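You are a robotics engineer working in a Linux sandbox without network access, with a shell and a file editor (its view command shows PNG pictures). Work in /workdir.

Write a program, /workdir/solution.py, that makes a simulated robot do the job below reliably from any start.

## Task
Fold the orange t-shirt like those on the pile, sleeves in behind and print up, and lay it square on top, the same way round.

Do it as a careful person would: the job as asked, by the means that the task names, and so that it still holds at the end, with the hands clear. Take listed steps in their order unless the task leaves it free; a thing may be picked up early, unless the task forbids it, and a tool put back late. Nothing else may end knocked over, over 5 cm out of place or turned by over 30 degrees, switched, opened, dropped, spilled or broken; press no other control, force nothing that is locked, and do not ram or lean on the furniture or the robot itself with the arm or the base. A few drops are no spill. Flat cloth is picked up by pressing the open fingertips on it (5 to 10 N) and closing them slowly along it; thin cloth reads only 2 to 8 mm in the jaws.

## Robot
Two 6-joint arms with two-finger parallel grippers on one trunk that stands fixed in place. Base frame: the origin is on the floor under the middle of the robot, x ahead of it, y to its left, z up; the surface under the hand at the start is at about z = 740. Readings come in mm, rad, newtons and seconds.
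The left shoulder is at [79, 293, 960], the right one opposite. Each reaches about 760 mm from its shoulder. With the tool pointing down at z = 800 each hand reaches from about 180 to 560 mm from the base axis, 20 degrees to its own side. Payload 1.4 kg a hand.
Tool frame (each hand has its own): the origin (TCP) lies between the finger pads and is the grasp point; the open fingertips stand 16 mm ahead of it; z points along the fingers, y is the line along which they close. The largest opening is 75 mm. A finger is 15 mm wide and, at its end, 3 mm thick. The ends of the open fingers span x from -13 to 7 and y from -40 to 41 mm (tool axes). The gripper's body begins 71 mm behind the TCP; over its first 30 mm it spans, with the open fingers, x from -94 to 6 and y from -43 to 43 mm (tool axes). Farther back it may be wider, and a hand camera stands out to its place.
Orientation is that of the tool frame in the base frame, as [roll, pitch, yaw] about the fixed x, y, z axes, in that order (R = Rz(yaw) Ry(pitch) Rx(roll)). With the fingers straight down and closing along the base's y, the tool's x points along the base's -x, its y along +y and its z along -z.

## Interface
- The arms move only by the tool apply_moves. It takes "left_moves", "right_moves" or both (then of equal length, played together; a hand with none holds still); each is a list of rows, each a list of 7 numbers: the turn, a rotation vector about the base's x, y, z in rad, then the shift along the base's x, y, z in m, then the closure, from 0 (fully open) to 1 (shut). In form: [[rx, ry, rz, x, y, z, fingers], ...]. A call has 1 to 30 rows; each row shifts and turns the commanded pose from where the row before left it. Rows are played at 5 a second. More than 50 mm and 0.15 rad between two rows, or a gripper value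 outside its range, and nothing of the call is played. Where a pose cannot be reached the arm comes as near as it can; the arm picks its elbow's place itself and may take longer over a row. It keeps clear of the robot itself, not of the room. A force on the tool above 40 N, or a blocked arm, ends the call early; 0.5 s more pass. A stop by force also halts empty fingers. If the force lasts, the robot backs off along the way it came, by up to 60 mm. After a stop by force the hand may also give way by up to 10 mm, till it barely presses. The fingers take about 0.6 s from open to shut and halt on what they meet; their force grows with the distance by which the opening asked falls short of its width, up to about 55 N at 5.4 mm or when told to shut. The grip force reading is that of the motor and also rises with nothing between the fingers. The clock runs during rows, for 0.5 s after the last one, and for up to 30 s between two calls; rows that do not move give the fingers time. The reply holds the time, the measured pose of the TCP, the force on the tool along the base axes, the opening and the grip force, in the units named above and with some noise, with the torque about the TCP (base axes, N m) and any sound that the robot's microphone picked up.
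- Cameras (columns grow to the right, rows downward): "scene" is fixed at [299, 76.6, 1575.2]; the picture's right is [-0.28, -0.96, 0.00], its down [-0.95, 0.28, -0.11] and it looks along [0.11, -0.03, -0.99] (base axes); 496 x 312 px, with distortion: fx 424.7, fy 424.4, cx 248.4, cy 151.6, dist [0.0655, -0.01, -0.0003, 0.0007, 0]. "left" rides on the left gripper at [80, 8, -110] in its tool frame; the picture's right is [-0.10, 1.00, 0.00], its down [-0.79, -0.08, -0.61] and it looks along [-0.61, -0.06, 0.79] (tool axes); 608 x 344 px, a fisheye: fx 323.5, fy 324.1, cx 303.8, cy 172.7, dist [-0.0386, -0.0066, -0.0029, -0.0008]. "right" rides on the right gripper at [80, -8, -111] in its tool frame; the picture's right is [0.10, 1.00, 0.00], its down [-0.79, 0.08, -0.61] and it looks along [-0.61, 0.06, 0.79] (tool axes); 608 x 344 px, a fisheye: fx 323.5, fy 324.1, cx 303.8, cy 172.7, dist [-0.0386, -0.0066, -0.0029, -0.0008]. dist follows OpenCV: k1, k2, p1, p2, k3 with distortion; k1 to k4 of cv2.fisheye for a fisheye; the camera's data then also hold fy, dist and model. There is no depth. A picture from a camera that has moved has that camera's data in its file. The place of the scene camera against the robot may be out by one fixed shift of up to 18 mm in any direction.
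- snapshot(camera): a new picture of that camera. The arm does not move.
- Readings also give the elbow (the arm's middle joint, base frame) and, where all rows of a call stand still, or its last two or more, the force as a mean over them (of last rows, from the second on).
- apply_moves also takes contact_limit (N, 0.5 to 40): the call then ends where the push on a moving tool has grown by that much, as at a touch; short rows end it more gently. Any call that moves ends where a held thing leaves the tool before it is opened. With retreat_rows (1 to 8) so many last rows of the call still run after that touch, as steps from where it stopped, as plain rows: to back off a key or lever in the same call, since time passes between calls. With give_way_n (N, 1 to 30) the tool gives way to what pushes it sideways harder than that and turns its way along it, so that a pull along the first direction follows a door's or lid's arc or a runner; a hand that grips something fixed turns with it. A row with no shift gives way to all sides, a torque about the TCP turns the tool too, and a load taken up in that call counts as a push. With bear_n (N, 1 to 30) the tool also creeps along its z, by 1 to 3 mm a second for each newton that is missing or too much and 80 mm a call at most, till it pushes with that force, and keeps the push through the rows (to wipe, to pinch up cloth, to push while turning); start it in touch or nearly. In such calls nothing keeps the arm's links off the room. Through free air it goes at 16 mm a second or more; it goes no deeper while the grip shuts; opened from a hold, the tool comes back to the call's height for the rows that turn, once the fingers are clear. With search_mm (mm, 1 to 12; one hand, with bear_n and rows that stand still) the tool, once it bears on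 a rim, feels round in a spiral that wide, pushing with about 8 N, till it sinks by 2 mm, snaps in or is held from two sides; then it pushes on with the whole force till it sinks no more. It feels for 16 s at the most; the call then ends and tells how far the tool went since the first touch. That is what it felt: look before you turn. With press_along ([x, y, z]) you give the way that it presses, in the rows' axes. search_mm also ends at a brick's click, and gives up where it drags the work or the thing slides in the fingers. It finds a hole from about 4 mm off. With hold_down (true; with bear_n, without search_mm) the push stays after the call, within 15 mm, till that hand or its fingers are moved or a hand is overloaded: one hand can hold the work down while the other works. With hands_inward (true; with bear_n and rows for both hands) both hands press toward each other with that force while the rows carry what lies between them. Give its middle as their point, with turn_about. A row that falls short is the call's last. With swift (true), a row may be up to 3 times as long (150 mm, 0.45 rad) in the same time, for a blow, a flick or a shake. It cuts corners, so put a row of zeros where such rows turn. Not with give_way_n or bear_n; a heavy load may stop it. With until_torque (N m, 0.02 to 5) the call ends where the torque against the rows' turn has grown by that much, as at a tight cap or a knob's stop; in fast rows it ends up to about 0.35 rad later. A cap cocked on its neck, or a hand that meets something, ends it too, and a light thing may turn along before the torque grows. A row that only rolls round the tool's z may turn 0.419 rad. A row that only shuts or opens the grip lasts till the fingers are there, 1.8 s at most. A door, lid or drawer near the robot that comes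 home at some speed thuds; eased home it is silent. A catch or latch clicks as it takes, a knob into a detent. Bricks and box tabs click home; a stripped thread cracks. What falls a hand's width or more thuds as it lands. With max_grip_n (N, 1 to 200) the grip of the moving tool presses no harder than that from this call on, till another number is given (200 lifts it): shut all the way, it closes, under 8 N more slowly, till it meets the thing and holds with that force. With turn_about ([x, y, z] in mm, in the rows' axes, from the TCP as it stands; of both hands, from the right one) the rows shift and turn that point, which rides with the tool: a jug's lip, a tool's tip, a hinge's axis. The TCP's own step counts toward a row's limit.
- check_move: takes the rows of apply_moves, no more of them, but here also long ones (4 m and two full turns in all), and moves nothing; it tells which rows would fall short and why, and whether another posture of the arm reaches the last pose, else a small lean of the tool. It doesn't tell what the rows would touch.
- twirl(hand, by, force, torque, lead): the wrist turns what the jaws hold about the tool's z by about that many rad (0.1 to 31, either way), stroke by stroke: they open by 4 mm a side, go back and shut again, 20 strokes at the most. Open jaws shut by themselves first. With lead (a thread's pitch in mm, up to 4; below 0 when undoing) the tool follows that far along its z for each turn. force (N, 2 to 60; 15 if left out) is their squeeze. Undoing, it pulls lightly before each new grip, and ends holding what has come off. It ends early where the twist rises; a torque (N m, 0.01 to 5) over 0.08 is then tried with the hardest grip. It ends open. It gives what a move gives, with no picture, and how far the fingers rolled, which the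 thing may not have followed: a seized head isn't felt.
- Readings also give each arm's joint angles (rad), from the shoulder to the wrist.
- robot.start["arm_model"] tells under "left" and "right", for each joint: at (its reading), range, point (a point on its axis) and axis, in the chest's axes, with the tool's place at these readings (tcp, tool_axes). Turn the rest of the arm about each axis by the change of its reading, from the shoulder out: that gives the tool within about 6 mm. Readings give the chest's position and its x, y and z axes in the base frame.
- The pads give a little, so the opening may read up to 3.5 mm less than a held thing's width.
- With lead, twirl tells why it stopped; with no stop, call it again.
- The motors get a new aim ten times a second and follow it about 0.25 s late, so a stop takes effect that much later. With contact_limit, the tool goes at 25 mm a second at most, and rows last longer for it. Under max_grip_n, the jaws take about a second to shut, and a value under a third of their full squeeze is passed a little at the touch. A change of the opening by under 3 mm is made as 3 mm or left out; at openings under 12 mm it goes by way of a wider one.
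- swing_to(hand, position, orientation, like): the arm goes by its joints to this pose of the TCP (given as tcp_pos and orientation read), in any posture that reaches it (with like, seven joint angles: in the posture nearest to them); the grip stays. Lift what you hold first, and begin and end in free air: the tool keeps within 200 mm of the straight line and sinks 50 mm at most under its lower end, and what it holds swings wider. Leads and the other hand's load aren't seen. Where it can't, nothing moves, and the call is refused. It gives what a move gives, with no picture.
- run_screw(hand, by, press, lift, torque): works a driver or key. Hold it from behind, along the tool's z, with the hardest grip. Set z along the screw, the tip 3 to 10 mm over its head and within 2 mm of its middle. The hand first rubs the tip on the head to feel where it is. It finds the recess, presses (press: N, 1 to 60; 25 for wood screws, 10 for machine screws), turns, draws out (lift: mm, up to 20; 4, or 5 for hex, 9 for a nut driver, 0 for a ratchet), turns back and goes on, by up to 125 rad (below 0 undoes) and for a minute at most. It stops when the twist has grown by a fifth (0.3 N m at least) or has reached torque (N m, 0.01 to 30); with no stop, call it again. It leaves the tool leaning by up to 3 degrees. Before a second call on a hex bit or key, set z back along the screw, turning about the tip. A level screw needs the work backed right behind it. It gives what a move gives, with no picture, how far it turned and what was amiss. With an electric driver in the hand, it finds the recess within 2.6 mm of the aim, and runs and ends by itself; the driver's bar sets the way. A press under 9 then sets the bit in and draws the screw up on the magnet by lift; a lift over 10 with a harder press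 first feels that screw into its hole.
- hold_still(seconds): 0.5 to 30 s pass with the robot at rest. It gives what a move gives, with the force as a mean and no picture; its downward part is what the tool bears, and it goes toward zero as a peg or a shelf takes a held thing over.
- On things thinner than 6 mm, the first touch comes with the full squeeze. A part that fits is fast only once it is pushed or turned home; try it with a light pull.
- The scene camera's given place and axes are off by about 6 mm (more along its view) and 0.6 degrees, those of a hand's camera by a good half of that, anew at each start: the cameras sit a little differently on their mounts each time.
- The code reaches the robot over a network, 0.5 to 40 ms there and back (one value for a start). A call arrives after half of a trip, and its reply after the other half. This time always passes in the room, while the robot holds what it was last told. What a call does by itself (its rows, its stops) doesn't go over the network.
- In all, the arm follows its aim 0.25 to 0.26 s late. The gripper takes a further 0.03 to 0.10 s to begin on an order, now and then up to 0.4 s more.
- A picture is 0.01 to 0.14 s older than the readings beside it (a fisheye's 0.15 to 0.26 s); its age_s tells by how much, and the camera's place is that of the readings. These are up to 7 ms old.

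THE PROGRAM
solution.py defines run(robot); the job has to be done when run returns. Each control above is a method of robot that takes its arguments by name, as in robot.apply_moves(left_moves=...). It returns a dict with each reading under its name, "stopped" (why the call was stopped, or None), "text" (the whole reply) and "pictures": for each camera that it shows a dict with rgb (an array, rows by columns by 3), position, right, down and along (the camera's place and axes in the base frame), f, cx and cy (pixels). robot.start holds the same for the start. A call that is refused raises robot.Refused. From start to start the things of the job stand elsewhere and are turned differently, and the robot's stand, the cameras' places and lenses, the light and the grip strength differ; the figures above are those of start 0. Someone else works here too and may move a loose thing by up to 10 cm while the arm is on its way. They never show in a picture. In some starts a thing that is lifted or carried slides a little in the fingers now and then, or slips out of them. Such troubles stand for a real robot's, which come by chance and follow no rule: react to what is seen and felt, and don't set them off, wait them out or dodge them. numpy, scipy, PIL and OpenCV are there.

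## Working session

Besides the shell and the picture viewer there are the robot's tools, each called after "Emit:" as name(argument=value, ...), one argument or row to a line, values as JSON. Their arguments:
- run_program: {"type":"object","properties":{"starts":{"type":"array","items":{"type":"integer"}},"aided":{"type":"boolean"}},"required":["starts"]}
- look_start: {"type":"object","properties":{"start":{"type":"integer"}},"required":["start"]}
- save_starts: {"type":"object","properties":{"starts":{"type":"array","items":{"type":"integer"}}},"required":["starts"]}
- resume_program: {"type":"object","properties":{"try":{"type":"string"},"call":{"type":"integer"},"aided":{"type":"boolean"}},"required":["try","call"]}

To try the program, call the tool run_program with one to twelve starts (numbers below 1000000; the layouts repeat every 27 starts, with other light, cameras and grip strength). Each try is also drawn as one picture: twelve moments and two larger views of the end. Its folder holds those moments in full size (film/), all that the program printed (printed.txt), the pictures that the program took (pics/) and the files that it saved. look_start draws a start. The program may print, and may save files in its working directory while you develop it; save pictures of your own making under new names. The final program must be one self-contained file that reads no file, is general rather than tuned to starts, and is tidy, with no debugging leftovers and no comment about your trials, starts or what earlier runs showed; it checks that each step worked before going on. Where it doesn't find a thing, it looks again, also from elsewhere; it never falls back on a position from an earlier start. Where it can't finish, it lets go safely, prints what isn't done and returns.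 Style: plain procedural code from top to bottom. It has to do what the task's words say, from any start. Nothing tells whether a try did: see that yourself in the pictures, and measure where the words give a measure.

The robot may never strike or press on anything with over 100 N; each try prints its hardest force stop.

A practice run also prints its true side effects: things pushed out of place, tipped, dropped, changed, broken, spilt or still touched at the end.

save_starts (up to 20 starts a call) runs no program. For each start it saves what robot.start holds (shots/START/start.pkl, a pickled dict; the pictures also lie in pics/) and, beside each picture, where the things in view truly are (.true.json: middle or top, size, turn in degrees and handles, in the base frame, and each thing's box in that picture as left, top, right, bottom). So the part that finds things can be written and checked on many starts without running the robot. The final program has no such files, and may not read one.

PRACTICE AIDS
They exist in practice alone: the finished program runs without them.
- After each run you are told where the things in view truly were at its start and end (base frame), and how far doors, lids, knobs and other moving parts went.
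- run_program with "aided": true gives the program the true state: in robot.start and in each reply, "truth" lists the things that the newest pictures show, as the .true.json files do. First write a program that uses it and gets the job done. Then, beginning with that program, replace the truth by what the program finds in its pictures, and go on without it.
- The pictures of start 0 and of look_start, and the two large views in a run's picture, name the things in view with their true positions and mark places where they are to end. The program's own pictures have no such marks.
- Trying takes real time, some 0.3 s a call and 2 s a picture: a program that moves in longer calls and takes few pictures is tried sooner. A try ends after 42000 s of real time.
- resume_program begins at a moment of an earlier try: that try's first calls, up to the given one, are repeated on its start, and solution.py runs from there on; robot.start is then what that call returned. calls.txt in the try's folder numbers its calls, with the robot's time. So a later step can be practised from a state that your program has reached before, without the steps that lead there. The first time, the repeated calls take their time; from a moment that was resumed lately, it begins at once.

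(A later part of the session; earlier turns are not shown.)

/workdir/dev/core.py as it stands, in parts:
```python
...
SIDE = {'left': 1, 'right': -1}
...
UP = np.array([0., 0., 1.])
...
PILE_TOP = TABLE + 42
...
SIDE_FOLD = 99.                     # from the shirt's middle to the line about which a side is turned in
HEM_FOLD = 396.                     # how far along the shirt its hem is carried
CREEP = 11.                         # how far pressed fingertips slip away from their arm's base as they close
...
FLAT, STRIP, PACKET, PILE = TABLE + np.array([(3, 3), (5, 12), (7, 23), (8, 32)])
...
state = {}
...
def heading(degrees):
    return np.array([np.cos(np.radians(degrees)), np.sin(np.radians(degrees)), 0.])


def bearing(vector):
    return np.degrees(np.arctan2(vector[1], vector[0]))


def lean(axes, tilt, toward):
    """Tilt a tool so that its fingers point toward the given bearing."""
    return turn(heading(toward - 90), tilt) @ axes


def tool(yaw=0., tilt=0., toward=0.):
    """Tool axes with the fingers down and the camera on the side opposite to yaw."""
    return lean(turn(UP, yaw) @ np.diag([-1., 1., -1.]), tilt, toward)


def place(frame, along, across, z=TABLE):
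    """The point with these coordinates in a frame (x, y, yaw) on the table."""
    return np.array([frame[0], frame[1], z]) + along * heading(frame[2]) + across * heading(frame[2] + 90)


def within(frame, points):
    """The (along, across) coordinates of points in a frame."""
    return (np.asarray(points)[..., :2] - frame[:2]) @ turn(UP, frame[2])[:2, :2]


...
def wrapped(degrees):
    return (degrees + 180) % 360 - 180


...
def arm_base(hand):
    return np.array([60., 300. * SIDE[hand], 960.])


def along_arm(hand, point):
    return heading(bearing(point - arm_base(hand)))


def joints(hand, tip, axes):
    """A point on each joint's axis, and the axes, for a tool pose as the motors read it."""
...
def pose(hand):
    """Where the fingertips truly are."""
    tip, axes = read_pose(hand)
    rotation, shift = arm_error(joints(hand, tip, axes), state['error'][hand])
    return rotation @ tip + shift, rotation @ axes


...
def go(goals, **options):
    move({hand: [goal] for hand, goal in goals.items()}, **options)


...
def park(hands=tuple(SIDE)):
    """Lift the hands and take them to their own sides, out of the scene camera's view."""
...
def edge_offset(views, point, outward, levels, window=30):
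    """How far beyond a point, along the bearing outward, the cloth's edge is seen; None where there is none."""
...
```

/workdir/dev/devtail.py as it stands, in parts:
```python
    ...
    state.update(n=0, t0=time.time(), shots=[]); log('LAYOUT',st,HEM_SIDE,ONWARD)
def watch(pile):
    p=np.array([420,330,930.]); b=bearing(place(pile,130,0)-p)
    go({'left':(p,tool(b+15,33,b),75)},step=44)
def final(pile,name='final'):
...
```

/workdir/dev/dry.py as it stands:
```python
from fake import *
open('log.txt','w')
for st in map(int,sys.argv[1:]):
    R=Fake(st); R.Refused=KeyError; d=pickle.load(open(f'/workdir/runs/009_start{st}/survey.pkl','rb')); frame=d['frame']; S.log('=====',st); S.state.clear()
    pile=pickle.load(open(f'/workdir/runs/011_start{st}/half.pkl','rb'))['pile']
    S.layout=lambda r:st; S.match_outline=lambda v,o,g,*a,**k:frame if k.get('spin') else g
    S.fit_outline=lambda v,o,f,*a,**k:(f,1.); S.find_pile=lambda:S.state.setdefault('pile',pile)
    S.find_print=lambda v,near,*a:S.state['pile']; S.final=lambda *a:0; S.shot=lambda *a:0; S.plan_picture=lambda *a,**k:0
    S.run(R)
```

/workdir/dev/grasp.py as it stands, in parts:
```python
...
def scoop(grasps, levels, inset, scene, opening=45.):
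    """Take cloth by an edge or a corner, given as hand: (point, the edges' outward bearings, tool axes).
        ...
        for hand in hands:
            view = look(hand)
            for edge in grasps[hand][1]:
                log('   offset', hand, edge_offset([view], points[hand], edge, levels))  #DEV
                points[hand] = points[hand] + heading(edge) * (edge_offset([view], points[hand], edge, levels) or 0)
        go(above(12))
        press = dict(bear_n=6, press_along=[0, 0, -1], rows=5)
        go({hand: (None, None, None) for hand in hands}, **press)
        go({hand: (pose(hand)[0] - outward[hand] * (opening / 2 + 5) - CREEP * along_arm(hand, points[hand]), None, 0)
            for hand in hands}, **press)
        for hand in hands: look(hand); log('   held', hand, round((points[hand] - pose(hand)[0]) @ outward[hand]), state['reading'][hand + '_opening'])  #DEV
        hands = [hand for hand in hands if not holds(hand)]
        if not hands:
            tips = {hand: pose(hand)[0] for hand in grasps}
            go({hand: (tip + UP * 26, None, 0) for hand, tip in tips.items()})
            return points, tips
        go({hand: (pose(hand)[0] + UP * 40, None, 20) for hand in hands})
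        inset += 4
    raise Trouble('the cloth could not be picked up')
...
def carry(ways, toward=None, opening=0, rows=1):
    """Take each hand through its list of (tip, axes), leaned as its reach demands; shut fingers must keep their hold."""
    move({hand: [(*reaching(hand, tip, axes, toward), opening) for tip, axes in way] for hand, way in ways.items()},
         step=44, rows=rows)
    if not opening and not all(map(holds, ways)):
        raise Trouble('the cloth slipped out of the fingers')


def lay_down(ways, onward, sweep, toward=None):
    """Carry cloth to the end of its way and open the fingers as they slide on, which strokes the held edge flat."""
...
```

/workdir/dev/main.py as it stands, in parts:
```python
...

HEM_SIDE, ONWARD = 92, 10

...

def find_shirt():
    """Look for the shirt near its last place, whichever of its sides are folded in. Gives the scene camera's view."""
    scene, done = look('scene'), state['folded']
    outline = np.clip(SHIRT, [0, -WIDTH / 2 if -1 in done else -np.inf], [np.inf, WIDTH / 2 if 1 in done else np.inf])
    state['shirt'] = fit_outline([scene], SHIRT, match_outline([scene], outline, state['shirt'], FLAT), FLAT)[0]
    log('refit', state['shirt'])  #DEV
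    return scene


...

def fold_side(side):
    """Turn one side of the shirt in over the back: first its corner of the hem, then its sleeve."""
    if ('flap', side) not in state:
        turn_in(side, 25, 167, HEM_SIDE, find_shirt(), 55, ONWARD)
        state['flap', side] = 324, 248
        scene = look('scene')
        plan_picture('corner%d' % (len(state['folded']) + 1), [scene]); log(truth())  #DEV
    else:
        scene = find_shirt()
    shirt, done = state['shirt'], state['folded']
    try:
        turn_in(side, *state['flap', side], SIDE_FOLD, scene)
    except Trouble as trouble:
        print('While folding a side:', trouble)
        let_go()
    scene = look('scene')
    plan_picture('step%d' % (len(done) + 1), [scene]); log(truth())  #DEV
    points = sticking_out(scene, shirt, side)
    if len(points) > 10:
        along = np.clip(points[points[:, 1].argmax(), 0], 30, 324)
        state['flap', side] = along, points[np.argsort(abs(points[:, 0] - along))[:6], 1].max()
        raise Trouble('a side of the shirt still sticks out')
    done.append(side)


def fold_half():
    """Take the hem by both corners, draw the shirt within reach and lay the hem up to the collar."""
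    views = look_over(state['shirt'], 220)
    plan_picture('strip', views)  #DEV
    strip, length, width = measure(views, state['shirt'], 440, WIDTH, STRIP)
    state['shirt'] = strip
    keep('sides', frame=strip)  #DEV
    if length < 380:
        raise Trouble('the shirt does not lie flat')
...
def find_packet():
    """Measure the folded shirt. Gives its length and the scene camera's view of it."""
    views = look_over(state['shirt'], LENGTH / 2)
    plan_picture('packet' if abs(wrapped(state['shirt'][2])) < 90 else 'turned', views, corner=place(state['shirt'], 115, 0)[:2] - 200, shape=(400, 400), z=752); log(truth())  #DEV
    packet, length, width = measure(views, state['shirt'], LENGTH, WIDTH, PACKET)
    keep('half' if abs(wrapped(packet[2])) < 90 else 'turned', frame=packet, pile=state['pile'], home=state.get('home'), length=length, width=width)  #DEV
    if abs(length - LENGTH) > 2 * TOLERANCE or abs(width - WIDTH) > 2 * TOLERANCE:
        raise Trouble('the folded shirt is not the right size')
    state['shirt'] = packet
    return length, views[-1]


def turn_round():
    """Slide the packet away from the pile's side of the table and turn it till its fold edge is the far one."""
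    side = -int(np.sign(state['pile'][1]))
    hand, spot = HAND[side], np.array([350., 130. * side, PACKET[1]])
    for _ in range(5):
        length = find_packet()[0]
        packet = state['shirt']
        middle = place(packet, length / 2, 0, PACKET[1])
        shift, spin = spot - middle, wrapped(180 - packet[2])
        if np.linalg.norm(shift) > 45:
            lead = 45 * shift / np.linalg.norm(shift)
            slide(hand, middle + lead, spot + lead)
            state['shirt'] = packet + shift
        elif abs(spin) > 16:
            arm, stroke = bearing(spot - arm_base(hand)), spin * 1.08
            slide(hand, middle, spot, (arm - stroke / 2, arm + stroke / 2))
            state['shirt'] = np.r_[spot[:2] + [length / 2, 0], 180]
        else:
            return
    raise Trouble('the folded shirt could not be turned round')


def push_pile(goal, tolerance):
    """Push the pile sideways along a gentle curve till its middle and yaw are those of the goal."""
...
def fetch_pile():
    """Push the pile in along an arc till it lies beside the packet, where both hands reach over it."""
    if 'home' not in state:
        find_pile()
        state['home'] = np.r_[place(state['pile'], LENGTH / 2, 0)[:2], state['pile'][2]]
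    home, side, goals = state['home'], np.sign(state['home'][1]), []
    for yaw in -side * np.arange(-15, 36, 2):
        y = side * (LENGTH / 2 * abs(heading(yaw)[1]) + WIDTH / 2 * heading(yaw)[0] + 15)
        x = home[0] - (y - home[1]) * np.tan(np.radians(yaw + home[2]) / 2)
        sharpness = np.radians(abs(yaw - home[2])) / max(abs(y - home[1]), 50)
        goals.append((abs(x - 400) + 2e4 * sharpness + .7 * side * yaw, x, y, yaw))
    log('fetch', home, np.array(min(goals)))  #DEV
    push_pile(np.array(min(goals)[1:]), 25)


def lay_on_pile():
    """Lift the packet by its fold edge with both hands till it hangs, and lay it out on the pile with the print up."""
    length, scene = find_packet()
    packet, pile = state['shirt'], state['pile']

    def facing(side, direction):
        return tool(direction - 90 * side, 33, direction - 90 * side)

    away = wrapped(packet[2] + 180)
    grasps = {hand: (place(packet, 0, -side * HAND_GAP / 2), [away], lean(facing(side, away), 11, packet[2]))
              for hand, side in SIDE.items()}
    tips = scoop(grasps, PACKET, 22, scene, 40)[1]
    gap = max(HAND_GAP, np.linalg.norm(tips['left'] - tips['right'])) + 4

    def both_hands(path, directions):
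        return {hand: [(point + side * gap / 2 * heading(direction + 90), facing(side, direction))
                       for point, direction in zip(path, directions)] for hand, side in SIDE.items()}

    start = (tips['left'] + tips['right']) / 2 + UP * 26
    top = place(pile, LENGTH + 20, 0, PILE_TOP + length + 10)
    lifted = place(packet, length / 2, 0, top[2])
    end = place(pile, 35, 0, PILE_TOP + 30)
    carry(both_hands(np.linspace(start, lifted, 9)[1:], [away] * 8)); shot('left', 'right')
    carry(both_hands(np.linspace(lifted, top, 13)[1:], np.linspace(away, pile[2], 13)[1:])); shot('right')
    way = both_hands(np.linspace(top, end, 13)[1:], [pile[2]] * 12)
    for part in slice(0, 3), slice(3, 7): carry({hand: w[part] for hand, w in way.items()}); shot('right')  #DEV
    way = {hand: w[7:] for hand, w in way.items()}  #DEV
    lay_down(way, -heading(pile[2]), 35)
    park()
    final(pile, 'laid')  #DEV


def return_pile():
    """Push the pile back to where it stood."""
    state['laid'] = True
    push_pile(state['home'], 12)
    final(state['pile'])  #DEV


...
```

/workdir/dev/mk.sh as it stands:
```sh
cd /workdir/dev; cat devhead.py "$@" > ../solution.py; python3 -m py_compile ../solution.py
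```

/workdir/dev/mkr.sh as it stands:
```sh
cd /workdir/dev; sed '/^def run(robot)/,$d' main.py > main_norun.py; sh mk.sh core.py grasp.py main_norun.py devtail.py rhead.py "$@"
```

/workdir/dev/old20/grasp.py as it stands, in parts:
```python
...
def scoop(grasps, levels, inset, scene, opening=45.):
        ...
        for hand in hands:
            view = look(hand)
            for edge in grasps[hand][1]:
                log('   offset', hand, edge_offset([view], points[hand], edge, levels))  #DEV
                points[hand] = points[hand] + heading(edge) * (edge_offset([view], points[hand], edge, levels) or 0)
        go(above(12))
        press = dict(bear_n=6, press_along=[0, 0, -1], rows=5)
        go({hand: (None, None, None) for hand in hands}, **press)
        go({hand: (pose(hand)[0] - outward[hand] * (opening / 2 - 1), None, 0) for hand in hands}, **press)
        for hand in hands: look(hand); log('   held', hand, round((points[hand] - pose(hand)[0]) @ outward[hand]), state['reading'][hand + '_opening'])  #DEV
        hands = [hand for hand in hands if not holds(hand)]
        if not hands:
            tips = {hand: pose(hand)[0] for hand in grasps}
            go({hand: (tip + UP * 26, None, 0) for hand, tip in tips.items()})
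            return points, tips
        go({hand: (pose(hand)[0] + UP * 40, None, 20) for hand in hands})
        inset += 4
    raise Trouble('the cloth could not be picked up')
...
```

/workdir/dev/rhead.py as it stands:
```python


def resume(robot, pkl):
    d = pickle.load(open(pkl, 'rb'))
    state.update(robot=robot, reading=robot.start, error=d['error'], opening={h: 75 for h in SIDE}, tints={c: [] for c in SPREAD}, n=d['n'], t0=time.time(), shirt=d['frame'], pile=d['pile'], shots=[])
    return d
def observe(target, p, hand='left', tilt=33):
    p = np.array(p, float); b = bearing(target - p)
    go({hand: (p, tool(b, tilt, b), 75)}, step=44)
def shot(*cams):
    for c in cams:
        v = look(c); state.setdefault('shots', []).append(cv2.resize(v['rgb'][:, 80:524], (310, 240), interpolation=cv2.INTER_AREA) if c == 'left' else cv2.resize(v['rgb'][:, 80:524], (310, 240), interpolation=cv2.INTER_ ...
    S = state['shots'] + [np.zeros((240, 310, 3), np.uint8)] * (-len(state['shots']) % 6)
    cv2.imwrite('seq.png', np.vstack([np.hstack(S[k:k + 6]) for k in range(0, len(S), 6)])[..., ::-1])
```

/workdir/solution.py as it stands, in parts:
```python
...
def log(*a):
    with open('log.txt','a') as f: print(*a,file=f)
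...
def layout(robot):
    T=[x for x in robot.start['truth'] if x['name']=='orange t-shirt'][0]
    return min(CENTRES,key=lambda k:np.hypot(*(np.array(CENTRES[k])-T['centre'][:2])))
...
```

```bash
cd /workdir/dev; python3 - <<'EOF'
import re
s=open('grasp.py').read()
s=s.replace('''        go({hand: (pose(hand)[0] - outward[hand] * (opening / 2 + 5) - CREEP * along_arm(hand, points[hand]), None, 0)
            for hand in hands}, **press)
''','''        go({hand: (pose(hand)[0] - outward[hand] * (opening / 2 - 1), None, 0) for hand in hands}, **press)
''')
open('grasp.py','w').write(s)
s=open('core.py').read()
s=re.sub(r'CREEP = .*\n','',s); s=re.sub(r'HAND_GAP = .*\n','',s)
s=s.replace('''def along_arm(hand, point):
    return heading(bearing(point - arm_base(hand)))


''','')
s=s.replace('HEM_FOLD = 396. ','HEM_FOLD = 390. ')
open('core.py','w').write(s)
s=open('main.py').read()
old=open('/workdir/runs/018_start108/solution.py').read()
fs=old[old.index('def fold_side'):old.index('def fold_half')]
s=s[:s.index('def find_shirt')]+fs+s[s.index('def fold_half'):]
s=s.replace('HEM_SIDE, ONWARD = 92, 10','INSET = 30')
s=s.replace('''    """Measure the folded shirt. Gives its length and the scene camera's view of it."""''','''    """Measure the folded shirt. Gives its length, its width and the views of it."""''')
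s=s.replace("    return length, views[-1]\n","    return length, width, views\n")
s=s.replace("np.array([350., 130. * side, PACKET[1]])","np.array([410., 130. * side, PACKET[1]])")
a=s.index('def lay_on_pile'); b=s.index('def return_pile')
s=s[:a]+'''def lay_on_pile():
    """Lift the packet by both corners of its open end till it hangs, and lay it out on the pile with the print up."""
    length, width, views = find_packet()
    packet, pile = state['shirt'], state['pile']
    away = wrapped(packet[2] + 180)

    def facing(side, direction):
        return tool(direction - 90 * side, 24, direction - 90 * side)

    grasps = {}
    for hand, side in SIDE.items():
        point = place(packet, length - 40, -side * width / 2)
        beyond = edge_offset(views, point, away + 90 * side, PACKET) or 0
        point = place(packet, length, -side * (width / 2 + beyond - 18))
        grasps[hand] = point, [packet[2]], lean(facing(side, away), 11, away)
    tips = scoop(grasps, PACKET, INSET, views[-1], INSET + 22)[1]

    ways = {}
    for hand, side in SIDE.items():
        along, across = within(packet, tips[hand])
        log('pinch', hand, round(along), round(across))  #DEV
        across = side * max(abs(across) + 2, 62)
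        hanging = PILE_TOP + along + 30
        stations = [tips[hand] + UP * 26, place(packet, along / 3, -across, hanging),
                    place(pile, -35, across, hanging), place(pile, along, across, PILE_TOP + 36)]
        path = np.vstack([np.linspace(a, b, 13)[1:] for a, b in zip(stations, stations[1:])])
        directions = np.interp(np.arange(len(path)), [11, 23], [away, pile[2]])
        ways[hand] = [(tip, facing(side, direction)) for tip, direction in zip(path, directions)]
    for part in slice(0, 12), slice(12, 24):
        carry({hand: way[part] for hand, way in ways.items()})
        shot('scene', 'right')  #DEV
    for part in slice(24, 28), slice(28, 32): carry({hand: w[part] for hand, w in ways.items()}); shot('right')  #DEV
    lay_down({hand: way[32:] for hand, way in ways.items()}, heading(pile[2]), 45)
    park()
    final(pile, 'laid')  #DEV


'''+s[b:]
s=s.replace("push_pile(state['home'], 12)","push_pile(state['home'], 25)")
open('main.py','w').write(s)
s=open('devtail.py').read()
a=s.index('    global'); b=s.index('def watch')
s=s[:a]+'''    global HEM_FOLD, INSET
    st=layout(robot); HEM_FOLD,INSET={0:(384,28),4:(384,28),9:(384,28),1:(384,36),7:(384,36),13:(384,36),3:(398,28),6:(398,28),11:(398,28),8:(398,36),10:(398,36),12:(398,36)}[st]
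    state.update(n=0, t0=time.time(), shots=[]); log('LAYOUT',st,HEM_FOLD,INSET)
'''+s[b:]
open('devtail.py','w').write(s)
EOF
sh mk.sh core.py grasp.py main.py devtail.py rhead.py; python3 dry.py 0 1 3 4 6 7 8 9 10 11 12 13 2>&1 | uniq -c | head -20; grep -E '=====|\?\?' /workdir/tmp/dry/log.txt | cut -c1-110 | awk '/=====/{n=0} n++<3'; awk '/===== 11/{f=1} /===== 12/{f=0} f' /workdir/tmp/dry/log.txt | sed -n '/STEP laying/,/STEP putting/p' | cut -c1-170
```

```text
      1 /workdir/dev/fake.py:18: RuntimeWarning: invalid value encountered in arccos
      1   P,A=S.joints(h,tip,ax); q6=np.degrees(np.arccos(-ax[:,0]@A[4])); span=np.linalg.norm(P[3]-P[1])
     12 The shirt lies folded on the pile.
===== 0
===== 1
===== 3
===== 4
===== 6
   ?? limit right [ 185. -173. 1014.] q6 34 span 324
===== 7
===== 8
   ?? limit right [ 193. -154. 1006.] q6 32 span 322
   ?? limit right [ 169. -173. 1006.] q6 30 span 311
===== 9
===== 10
===== 11
===== 12
===== 13
   ?? limit left [198. -53. 836.] q6 84 span 351
   ?? limit left [191. -94. 828.] q6 89 span 372
STEP laying the shirt on the pile
 c123 look_at t=143/4 |l [383  12 958] e=[0 0 0] re=0 tilt=0 op=75
   !! 
 c126 park t=146/4 |l [280 440 930] e=[0 0 0] re=0 tilt=0 op=75
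   !! 
None
MEASURE [524.5 130.  180. ] 229 189
KEEP turned call 127
 c128 scoop t=151/4 |l [298 206 833] e=[0 0 0] re=0 tilt=26 op=50 |r [298  54 833] e=[0 0 0] re=0 tilt=26 op=50
   !! 
 c129 scoop t=152/4 |l [298 207 798] e=[0 0 0] re=0 tilt=26 op=50 |r [298  54 798] e=[0 0 0] re=0 tilt=26 op=50
   !! 
 c130 scoop t=152/4 |l [298 207 782] e=[0 0 0] re=0 tilt=26 op=50 |r [298  54 782] e=[0 0 0] re=0 tilt=26 op=50
   !! 
   offset left None
   offset right None
 c134 scoop t=153/4 |l [298 207 752] e=[0 0 0] re=0 tilt=26 op=50 |r [298  54 752] e=[0 0 0] re=0 tilt=26 op=50
   !! 
 c135 scoop t=155/4 |l [298 207 745] e=[ 0  0 -7] re=0 tilt=26 op=50 |r [298  54 745] e=[ 0  0 -7] re=0 tilt=26 op=50
   !! 
 c136 scoop t=156/4 |l [322 207 745] e=[0 0 0] re=0 tilt=26 op=3 |r [322  54 745] e=[0 0 0] re=0 tilt=26 op=3
   !! 
   held left 27 3
   held right 27 3
 c139 scoop t=157/4 |l [322 207 771] e=[0 0 0] re=0 tilt=26 op=3 |r [322  54 771] e=[0 0 0] re=0 tilt=26 op=3
   !! 
pinch left 202 -76
pinch right 202 76
 c140 lay_on_pile t=160/4 |l [ 457  208 1014] e=[0 0 0] re=0 tilt=26 op=3 |r [ 457   52 1014] e=[0 0 0] re=0 tilt=37 op=3
   !! 
 c141 lay_on_pile t=163/5 |l [ 255 -176 1014] e=[0 0 0] re=0 tilt=32 op=3 |r [ 345 -305 1014] e=[0 0 0] re=0 tilt=20 op=3
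   !! 
 c142 lay_on_pile t=164/5 |l [ 320 -131  949] e=[0 0 0] re=0 tilt=24 op=3 |r [ 410 -260  949] e=[0 0 0] re=0 tilt=22 op=3
   !! 
 c143 lay_on_pile t=165/5 |l [385 -86 883] e=[0 0 0] re=0 tilt=24 op=3 |r [ 475 -214  883] e=[0 0 0] re=0 tilt=23 op=3
   !! 
 c144 lay_down t=166/5 |l [417 -63 851] e=[0 0 0] re=0 tilt=24 op=3 |r [ 507 -192  851] e=[0 0 0] re=0 tilt=23 op=3
   !! 
 c145 lay_down t=167/5 |l [449 -40 818] e=[0 0 0] re=0 tilt=24 op=3 |r [ 539 -169  818] e=[0 0 0] re=0 tilt=23 op=3
   !! 
 c148 lay_down t=169/5 |l [486 -15 818] e=[0 0 0] re=0 tilt=24 op=28 |r [ 576 -143  818] e=[0 0 0] re=0 tilt=24 op=28
   !! 
 c149 lay_down t=169/5 |l [482 -18 893] e=[0 0 0] re=0 tilt=24 op=28 |r [ 572 -146  893] e=[0 0 0] re=0 tilt=25 op=28
   !! 
 c150 park t=174/5 |l [280 440 930] e=[0 0 0] re=0 tilt=0 op=75 |r [ 280 -440  930] e=[0 0 0] re=0 tilt=0 op=75
   !! 
STEP putting the pile back
```

```bash
cd /workdir/dev; python3 - <<'EOF'
import numpy as np
H={0:(445,-438,0),1:(459,-394,8),3:(446,-459,-12),4:(333,-307,-24),6:(395,-462,32),7:(425,-405,-10),8:(351,-441,20),9:(425,-424,17),10:(450,-448,-8),11:(454,-361,-14),12:(504,-378,-6),13:(374,-515,8)}
for k,home in H.items():
    G=[]; side=-1
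    for yaw in -side*np.arange(-31,36,2):
        a=np.radians(yaw); y=side*(229/2*abs(np.sin(a))+189/2*np.cos(a)+5)
        x=home[0]-(y-home[1])*np.tan(np.radians(yaw+home[2])/2)
        sh=np.radians(abs(yaw-home[2]))/max(abs(y-home[1]),50)
        G.append((max(2*(405-x),x-405)+2e4*sh+.5*side*yaw,x,y,yaw,1/max(sh,1e-4)))
    print(k,home,np.round(min(G)))
EOF
sed -i 's/for yaw in -side \* np.arange(-15, 36, 2):/for yaw in -side * np.arange(-31, 36, 2):/; s/WIDTH \/ 2 \* heading(yaw)\[0\] + 15)/WIDTH \/ 2 * heading(yaw)[0] + 5)/; s/goals.append((abs(x - 400) + 2e4 \* sharpness + .7 \* side \* yaw/goals.append((max(2 * (405 - x), x - 405) + 2e4 * sharpness + .5 * side * yaw/; s/place(pile, -35, across, hanging)/place(pile, -28, across, hanging)/; s/np.array(\[410., 130. \* side/np.array([410., 145. * side/' main.py; sh mk.sh core.py grasp.py main.py devtail.py rhead.py; python3 dry.py 3 4 6 8 11 12 13 2>&1 | uniq -c | tail -3; grep -E '=====|\?\?' /workdir/tmp/dry/log.txt | cut -c1-110 | awk '/=====/{n=0} n++<3'; awk '/===== 8/{f=1} /===== 11/{f=0} f' /workdir/tmp/dry/log.txt | sed -n '/^pinch right/,/STEP leaving/p' | grep -v '!!' | cut -c1-170
```

```text
0 (445, -438, 0) [  11.  404. -126.   15. 1192.]
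1 (459, -394, 8) [   3.  404. -126.   15. 2194.]
3 (446, -459, -12) [  31.  404. -141.   27.  467.]
4 (333, -307, -24) [  16.  407. -137.  -23. 9756.]
6 (395, -462, 32) [ 110.  392. -145.  -31.  288.]
7 (425, -405, -10) [  29.  408. -129.   17.  586.]
8 (351, -441, 20) [ 127.  380. -145.  -31.  333.]
9 (425, -424, 17) [  37.  403. -116.   -9.  678.]
10 (450, -448, -8) [  27.  404. -139.   25.  536.]
11 (454, -361, -14) [  72.  415. -148.   35.  249.]
12 (504, -378, -6) [  84.  445. -148.   35.  321.]
13 (374, -515, 8) [  32.  404. -129.  -17.  885.]
      1 /workdir/dev/fake.py:18: RuntimeWarning: invalid value encountered in arccos
      1   P,A=S.joints(h,tip,ax); q6=np.degrees(np.arccos(-ax[:,0]@A[4])); span=np.linalg.norm(P[3]-P[1])
      7 The shirt lies folded on the pile.
===== 3
===== 4
===== 6
===== 8
===== 11
===== 12
===== 13
   ?? limit left [198. -53. 836.] q6 84 span 351
   ?? limit left [191. -94. 828.] q6 89 span 372
pinch right 194 76
 c148 lay_on_pile t=169/4 |l [ 460  224 1006] e=[0 0 0] re=0 tilt=25 op=3 |r [ 460   66 1006] e=[0 0 0] re=0 tilt=38 op=3
 c149 lay_on_pile t=172/4 |l [ 292   -4 1006] e=[0 0 0] re=0 tilt=24 op=3 |r [ 211 -139 1006] e=[0 0 0] re=0 tilt=24 op=3
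 c150 lay_on_pile t=173/4 |l [355 -42 943] e=[0 0 0] re=0 tilt=24 op=3 |r [ 274 -177  943] e=[0 0 0] re=0 tilt=24 op=3
 c151 lay_on_pile t=175/4 |l [419 -81 881] e=[0 0 0] re=0 tilt=26 op=3 |r [ 338 -215  881] e=[0 0 0] re=0 tilt=24 op=3
 c152 lay_down t=176/5 |l [ 450 -100  849] e=[0 0 0] re=0 tilt=29 op=3 |r [ 370 -234  849] e=[0 0 0] re=0 tilt=24 op=3
 c153 lay_down t=176/5 |l [ 482 -119  818] e=[0 0 0] re=0 tilt=33 op=3 |r [ 401 -253  818] e=[0 0 0] re=0 tilt=24 op=3
 c156 lay_down t=178/5 |l [ 521 -142  818] e=[0 0 0] re=0 tilt=40 op=28 |r [ 440 -276  818] e=[0 0 0] re=0 tilt=24 op=28
 c157 lay_down t=179/5 |l [ 516 -139  893] e=[0 0 0] re=0 tilt=43 op=28 |r [ 436 -274  893] e=[0 0 0] re=0 tilt=24 op=28
 c158 park t=184/5 |l [280 440 930] e=[0 0 0] re=0 tilt=0 op=75 |r [ 280 -440  930] e=[0 0 0] re=0 tilt=0 op=75
STEP putting the pile back
PILE error 121 260 -49.9
 c159 shove t=186/5 |r [421 -18 870] e=[0 0 0] re=0 tilt=4 op=75
 c160 shove t=188/5 |r [421 -18 780] e=[0 0 0] re=0 tilt=3 op=75
 c161 shove t=188/5 |r [421 -18 750] e=[0 0 0] re=0 tilt=3 op=75
 c162 shove t=191/5 |r [ 343 -122  750] e=[0 0 0] re=0 tilt=6 op=75
 c163 shove t=193/5 |r [ 303 -197  750] e=[0 0 0] re=0 tilt=6 op=75
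 c164 shove t=195/5 |r [ 284 -272  750] e=[0 0 0] re=0 tilt=6 op=75
 c165 shove t=196/5 |r [ 287 -342  750] e=[0 0 0] re=0 tilt=6 op=75
 c166 shove t=197/5 |r [ 287 -342  750] e=[0 0 0] re=0 tilt=6 op=75
 c167 shove t=198/5 |r [ 278 -316  750] e=[0 0 0] re=0 tilt=6 op=75
 c168 shove t=199/5 |r [ 278 -316  870] e=[0 0 0] re=0 tilt=6 op=75
PILE error 0 0 0.0
STEP leaving the shirt square on the pile
```

```bash
cd /workdir/dev; sed -i 's|place(packet, along / 3, -across, hanging)|place(packet, along / 2, -across, hanging)|' main.py; sh mk.sh core.py grasp.py main.py devtail.py rhead.py
```

```text
(no output)
```

Emit:
run_program(
  starts=[162,163,165,166,168,169,170,171,172,173,174,175],
  aided=true,
)

```text
start 162: the program ran to its end; ended at 381 s after 322 calls; force stops 1, the hardest at 40 N; side effects: none; picture: runs/026_start162/film.png
truly, at the start (base frame, mm): orange t-shirt middle [529.0, -1.0, 742.0], its own corners (two of the hem, then the upper outer ends) [[313.0, -188.0, 742.0], [284.0, 144.0, 742.0], [621.0, 260.0, 743.0], [666.0, -242.0, 743.0]], the middle of its top edge [731.0, 17.0, 742.0], 100% lying open
truly, at the end (base frame, mm): orange t-shirt middle [436.0, -385.0, 785.0], its own corners (two of the hem, then the upper outer ends) [[469.0, -397.0, 806.0], [468.0, -534.0, 783.0], [486.0, -327.0, 770.0], [420.0, -341.0, 765.0]], the middle of its top edge [458.0, -264.0, 742.0], 36% lying open; folded orange t-shirt middle [464.0, -448.0, 771.0], turned -89.0 degrees; folded orange t-shirt middle [477.0, -442.0, 750.0], turned -89.0 degrees
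Trouble in laying the shirt on the pile: the cloth could not be picked up
Trouble in laying the shirt on the pile: the cloth slipped out of the fingers
Trouble in putting the pile back: the pile was not found
Trouble in leaving the shirt square on the pile: its print does not show the right way round
Trouble in leaving the shirt square on the pile: its print does not show the right way round
Trouble in leaving the shirt square on the pile: its print does not show the right way round
Not done: leaving the shirt square on the pile

start 163: the program ran to its end; ended at 312 s after 269 calls; force stops 0; side effects: none; picture: runs/026_start163/film.png
truly, at the start (base frame, mm): orange t-shirt middle [456.0, -15.0, 742.0], its own corners (two of the hem, then the upper outer ends) [[227.0, -185.0, 742.0], [222.0, 148.0, 742.0], [567.0, 239.0, 743.0], [574.0, -266.0, 743.0]], the middle of its top edge [659.0, -12.0, 742.0], 100% lying open; folded orange t-shirt middle [452.0, -388.0, 771.0], turned -83.0 degrees; folded orange t-shirt middle [464.0, -379.0, 750.0], turned -86.0 degrees
truly, at the end (base frame, mm): orange t-shirt middle [403.0, -424.0, 792.0], its own corners (two of the hem, then the upper outer ends) [[522.0, -320.0, 800.0], [542.0, -432.0, 788.0], [398.0, -358.0, 804.0], [407.0, -427.0, 815.0]], the middle of its top edge [421.0, -505.0, 779.0], 32% lying open; folded orange t-shirt middle [451.0, -389.0, 771.0], turned -84.0 degrees; folded orange t-shirt middle [462.0, -386.0, 750.0], turned -85.0 degrees
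Trouble in putting the pile back: the pile was not found
Trouble in leaving the shirt square on the pile: its print does not show the right way round
Trouble in leaving the shirt square on the pile: its print does not show the right way round
Trouble in leaving the shirt square on the pile: its print does not show the right way round
Not done: leaving the shirt square on the pile

start 165: the program ran to its end; ended at 285 s after 252 calls; force stops 1, the hardest at 40 N; side effects: stall pile was pushed out of place; picture: runs/026_start165/film.png
truly, at the start (base frame, mm): orange t-shirt middle [475.0, -42.0, 742.0], its own corners (two of the hem, then the upper outer ends) [[223.0, -175.0, 742.0], [268.0, 155.0, 742.0], [623.0, 193.0, 743.0], [554.0, -307.0, 743.0]], the middle of its top edge [676.0, -69.0, 742.0], 100% lying open; folded orange t-shirt middle [448.0, -455.0, 771.0], turned -102.0 degrees; folded orange t-shirt middle [458.0, -456.0, 750.0], turned -105.0 degrees
truly, at the end (base frame, mm): orange t-shirt middle [452.0, 135.0, 751.0], its own corners (two of the hem, then the upper outer ends) [[356.0, 194.0, 758.0], [381.0, 60.0, 760.0], [413.0, 183.0, 758.0], [425.0, 111.0, 756.0]], the middle of its top edge [334.0, 137.0, 742.0], 28% lying open; folded orange t-shirt middle [395.0, -150.0, 771.0], turned -59.0 degrees; folded orange t-shirt middle [403.0, -149.0, 750.0], turned -61.0 degrees
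Trouble in laying the shirt on the pile: the cloth could not be picked up
Trouble in laying the shirt on the pile: the cloth could not be picked up
Trouble in laying the shirt on the pile: a move was stopped (stopped in row 2 (right hand): the force on the tool passed its limit at 40 N (the readings are from after the stop); the commanded pose is now the measured one)
Not done: laying the shirt on the pile, putting the pile back, leaving the shirt square on the pile

start 166: the program ran to its end; ended at 286 s after 237 calls; force stops 3, the hardest at 40 N; side effects: stall pile was pushed out of place; picture: runs/026_start166/film.png
truly, at the start (base frame, mm): orange t-shirt middle [440.0, 63.0, 742.0], its own corners (two of the hem, then the upper outer ends) [[203.0, -96.0, 742.0], [214.0, 236.0, 742.0], [563.0, 311.0, 743.0], [547.0, -193.0, 743.0]], the middle of its top edge [643.0, 56.0, 742.0], 100% lying open; folded orange t-shirt middle [333.0, -307.0, 771.0], turned -114.0 degrees; folded orange t-shirt middle [342.0, -303.0, 750.0], turned -117.0 degrees
truly, at the end (base frame, mm): orange t-shirt middle [448.0, 126.0, 752.0], its own corners (two of the hem, then the upper outer ends) [[358.0, 204.0, 757.0], [360.0, 75.0, 757.0], [418.0, 179.0, 754.0], [421.0, 115.0, 756.0]], the middle of its top edge [332.0, 126.0, 742.0], 28% lying open; folded orange t-shirt middle [412.0, -146.0, 771.0], turned -114.0 degrees; folded orange t-shirt middle [419.0, -148.0, 750.0], turned -114.0 degrees
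Trouble in laying the shirt on the pile: a move was stopped (stopped in row 2 (left hand): the force on the tool passed its limit at 40 N (the readings are from after the stop); the commanded pose is now the measured one)
Trouble in laying the shirt on the pile: a move was stopped (stopped in row 1 (left hand): the force on the tool passed its limit at 40 N (the readings are from after the stop); the commanded pose is now the measured one)
Trouble in laying the shirt on the pile: a move was stopped (stopped in row 1 (left hand): the force on the tool passed its limit at 40 N (the readings are from after the stop); the commanded pose is now the measured one)
Not done: laying the shirt on the pile, putting the pile back, leaving the shirt square on the pile

start 168: the program ran to its end; ended at 440 s after 376 calls; force stops 0; side effects: none; picture: runs/026_start168/film.png
truly, at the start (base frame, mm): orange t-shirt middle [473.0, 43.0, 742.0], its own corners (two of the hem, then the upper outer ends) [[268.0, -156.0, 742.0], [220.0, 174.0, 742.0], [550.0, 309.0, 743.0], [624.0, -190.0, 743.0]], the middle of its top edge [674.0, 73.0, 742.0], 100% lying open; folded orange t-shirt middle [395.0, -462.0, 771.0], turned -58.0 degrees; folded orange t-shirt middle [401.0, -457.0, 750.0], turned -61.0 degrees
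truly, at the end (base frame, mm): orange t-shirt middle [394.0, -513.0, 792.0], its own corners (two of the hem, then the upper outer ends) [[410.0, -393.0, 797.0], [513.0, -440.0, 788.0], [372.0, -474.0, 807.0], [380.0, -525.0, 807.0]], the middle of its top edge [450.0, -572.0, 799.0], 32% lying open; folded orange t-shirt middle [417.0, -454.0, 771.0], turned -62.0 degrees; folded orange t-shirt middle [420.0, -452.0, 750.0], turned -62.0 degrees
Trouble in laying the shirt on the pile: the cloth could not be picked up
Trouble in putting the pile back: the pile was not found
Trouble in putting the pile back: the pile was not found
Trouble in leaving the shirt square on the pile: its print does not show the right way round
Trouble in leaving the shirt square on the pile: its print does not show the right way round
Trouble in leaving the shirt square on the pile: its print does not show the right way round
Not done: leaving the shirt square on the pile

start 169: the program ran to its end; ended at 266 s after 215 calls; force stops 0; side effects: none; picture: runs/026_start169/film.png
truly, at the start (base frame, mm): orange t-shirt middle [524.0, 19.0, 742.0], its own corners (two of the hem, then the upper outer ends) [[275.0, -120.0, 742.0], [313.0, 211.0, 742.0], [667.0, 257.0, 743.0], [610.0, -244.0, 743.0]], the middle of its top edge [726.0, -4.0, 742.0], 100% lying open; folded orange t-shirt middle [420.0, -399.0, 771.0], turned -101.0 degrees; folded orange t-shirt middle [430.0, -401.0, 750.0], turned -103.0 degrees
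truly, at the end (base frame, mm): orange t-shirt middle [418.0, -360.0, 780.0], its own corners (two of the hem, then the upper outer ends) [[458.0, -231.0, 756.0], [519.0, -310.0, 762.0], [396.0, -487.0, 783.0], [371.0, -341.0, 789.0]], the middle of its top edge [531.0, -403.0, 783.0], 34% lying open; folded orange t-shirt middle [426.0, -415.0, 771.0], turned -98.0 degrees; folded orange t-shirt middle [437.0, -418.0, 750.0], turned -98.0 degrees
The shirt lies folded on the pile.

start 170: the program ran to its end; ended at 339 s after 282 calls; force stops 0; side effects: none; picture: runs/026_start170/film.png
truly, at the start (base frame, mm): orange t-shirt middle [449.0, 44.0, 742.0], its own corners (two of the hem, then the upper outer ends) [[194.0, -84.0, 742.0], [246.0, 245.0, 742.0], [602.0, 275.0, 743.0], [523.0, -223.0, 743.0]], the middle of its top edge [649.0, 12.0, 742.0], 100% lying open; folded orange t-shirt middle [354.0, -437.0, 771.0], turned -69.0 degrees; folded orange t-shirt middle [362.0, -428.0, 750.0], turned -72.0 degrees
truly, at the end (base frame, mm): orange t-shirt middle [323.0, -465.0, 797.0], its own corners (two of the hem, then the upper outer ends) [[408.0, -340.0, 807.0], [467.0, -448.0, 787.0], [296.0, -406.0, 809.0], [319.0, -456.0, 799.0]], the middle of its top edge [353.0, -544.0, 815.0], 32% lying open; folded orange t-shirt middle [349.0, -438.0, 771.0], turned -73.0 degrees; folded orange t-shirt middle [358.0, -434.0, 750.0], turned -73.0 degrees
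Trouble in putting the pile back: the pile was not found
Trouble in leaving the shirt square on the pile: its print does not show the right way round
Trouble in leaving the shirt square on the pile: its print does not show the right way round
Trouble in leaving the shirt square on the pile: its print does not show the right way round
Not done: leaving the shirt square on the pile

start 171: the program ran to its end; ended at 320 s after 272 calls; force stops 0; side effects: none; picture: runs/026_start171/film.png
truly, at the start (base frame, mm): orange t-shirt middle [486.0, 3.0, 742.0], its own corners (two of the hem, then the upper outer ends) [[311.0, -223.0, 742.0], [217.0, 97.0, 742.0], [524.0, 278.0, 743.0], [668.0, -206.0, 743.0]], the middle of its top edge [680.0, 61.0, 742.0], 100% lying open; folded orange t-shirt middle [433.0, -415.0, 771.0], turned -73.0 degrees; folded orange t-shirt middle [442.0, -404.0, 750.0], turned -76.0 degrees
truly, at the end (base frame, mm): orange t-shirt middle [411.0, -458.0, 793.0], its own corners (two of the hem, then the upper outer ends) [[501.0, -301.0, 784.0], [556.0, -429.0, 788.0], [391.0, -401.0, 802.0], [382.0, -462.0, 823.0]], the middle of its top edge [442.0, -547.0, 806.0], 34% lying open; folded orange t-shirt middle [442.0, -418.0, 771.0], turned -75.0 degrees; folded orange t-shirt middle [450.0, -411.0, 750.0], turned -75.0 degrees
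Trouble in putting the pile back: the pile was not found
Trouble in leaving the shirt square on the pile: its print does not show the right way round
Trouble in leaving the shirt square on the pile: its print does not show the right way round
Trouble in leaving the shirt square on the pile: its print does not show the right way round
Not done: leaving the shirt square on the pile

start 172: the program ran to its end; ended at 276 s after 233 calls; force stops 0; side effects: none; picture: runs/026_start172/film.png
truly, at the start (base frame, mm): orange t-shirt middle [513.0, 11.0, 742.0], its own corners (two of the hem, then the upper outer ends) [[337.0, -214.0, 742.0], [244.0, 106.0, 742.0], [553.0, 285.0, 743.0], [693.0, -200.0, 743.0]], the middle of its top edge [708.0, 67.0, 742.0], 100% lying open; folded orange t-shirt middle [450.0, -448.0, 771.0], turned -98.0 degrees; folded orange t-shirt middle [460.0, -452.0, 750.0], turned -101.0 degrees
truly, at the end (base frame, mm): orange t-shirt middle [437.0, -442.0, 794.0], its own corners (two of the hem, then the upper outer ends) [[566.0, -400.0, 788.0], [531.0, -504.0, 794.0], [442.0, -414.0, 787.0], [439.0, -469.0, 790.0]], the middle of its top edge [527.0, -446.0, 800.0], 30% lying open; folded orange t-shirt middle [449.0, -447.0, 771.0], turned -98.0 degrees; folded orange t-shirt middle [459.0, -455.0, 750.0], turned -100.0 degrees
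The shirt lies folded on the pile.

start 173: the program ran to its end; ended at 311 s after 267 calls; force stops 2, the hardest at 40 N; side effects: stall pile was pushed out of place; picture: runs/026_start173/film.png
truly, at the start (base frame, mm): orange t-shirt middle [453.0, 130.0, 742.0], its own corners (two of the hem, then the upper outer ends) [[197.0, 4.0, 742.0], [252.0, 333.0, 742.0], [608.0, 360.0, 743.0], [524.0, -138.0, 743.0]], the middle of its top edge [653.0, 96.0, 742.0], 100% lying open; folded orange t-shirt middle [461.0, -357.0, 771.0], turned -104.0 degrees; folded orange t-shirt middle [470.0, -357.0, 750.0], turned -107.0 degrees
truly, at the end (base frame, mm): orange t-shirt middle [458.0, 151.0, 752.0], its own corners (two of the hem, then the upper outer ends) [[355.0, 192.0, 749.0], [378.0, 82.0, 760.0], [439.0, 194.0, 759.0], [434.0, 122.0, 756.0]], the middle of its top edge [347.0, 139.0, 742.0], 28% lying open; folded orange t-shirt middle [420.0, -143.0, 771.0], turned -52.0 degrees; folded orange t-shirt middle [426.0, -141.0, 750.0], turned -54.0 degrees
Trouble in laying the shirt on the pile: the cloth could not be picked up
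Trouble in laying the shirt on the pile: the cloth slipped out of the fingers
Trouble in laying the shirt on the pile: a move was stopped (stopped in row 1 (right hand): the force on the tool passed its limit at 40 N (the readings are from after the stop); the commanded pose is now the measured one)
Not done: laying the shirt on the pile, putting the pile back, leaving the shirt square on the pile

start 174: the program ran to its end; ended at 326 s after 270 calls; force stops 0; side effects: none; picture: runs/026_start174/film.png
truly, at the start (base frame, mm): orange t-shirt middle [496.0, 42.0, 742.0], its own corners (two of the hem, then the upper outer ends) [[235.0, -74.0, 742.0], [303.0, 252.0, 742.0], [660.0, 266.0, 743.0], [557.0, -229.0, 743.0]], the middle of its top edge [695.0, 1.0, 742.0], 100% lying open; folded orange t-shirt middle [501.0, -375.0, 771.0], turned -96.0 degrees; folded orange t-shirt middle [511.0, -378.0, 750.0], turned -99.0 degrees
truly, at the end (base frame, mm): orange t-shirt middle [449.0, -409.0, 788.0], its own corners (two of the hem, then the upper outer ends) [[578.0, -262.0, 744.0], [558.0, -414.0, 797.0], [476.0, -357.0, 807.0], [452.0, -440.0, 824.0]], the middle of its top edge [444.0, -503.0, 773.0], 36% lying open; folded orange t-shirt middle [511.0, -378.0, 771.0], turned -102.0 degrees; folded orange t-shirt middle [524.0, -383.0, 750.0], turned -100.0 degrees
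Trouble in putting the pile back: the pile was not found
Trouble in leaving the shirt square on the pile: its print does not show the right way round
Trouble in leaving the shirt square on the pile: its print does not show the right way round
Trouble in leaving the shirt square on the pile: its print does not show the right way round
Not done: leaving the shirt square on the pile

start 175: the program ran to its end; ended at 327 s after 274 calls; force stops 0; side effects: none; picture: runs/026_start175/film.png
truly, at the start (base frame, mm): orange t-shirt middle [438.0, -129.0, 742.0], its own corners (two of the hem, then the upper outer ends) [[251.0, -344.0, 742.0], [175.0, -19.0, 742.0], [492.0, 143.0, 743.0], [607.0, -348.0, 743.0]], the middle of its top edge [635.0, -82.0, 742.0], 100% lying open; folded orange t-shirt middle [382.0, -509.0, 771.0], turned -82.0 degrees; folded orange t-shirt middle [394.0, -499.0, 750.0], turned -85.0 degrees
truly, at the end (base frame, mm): orange t-shirt middle [313.0, -478.0, 774.0], its own corners (two of the hem, then the upper outer ends) [[442.0, -368.0, 742.0], [476.0, -565.0, 791.0], [268.0, -402.0, 761.0], [238.0, -465.0, 756.0]], the middle of its top edge [192.0, -384.0, 742.0], 45% lying open; folded orange t-shirt middle [387.0, -518.0, 771.0], turned -82.0 degrees; folded orange t-shirt middle [397.0, -507.0, 750.0], turned -82.0 degrees
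Trouble in putting the pile back: the pile was not found
Trouble in leaving the shirt square on the pile: its print does not show the right way round
Trouble in leaving the shirt square on the pile: its print does not show the right way round
Trouble in leaving the shirt square on the pile: its print does not show the right way round
Not done: leaving the shirt square on the pile
```

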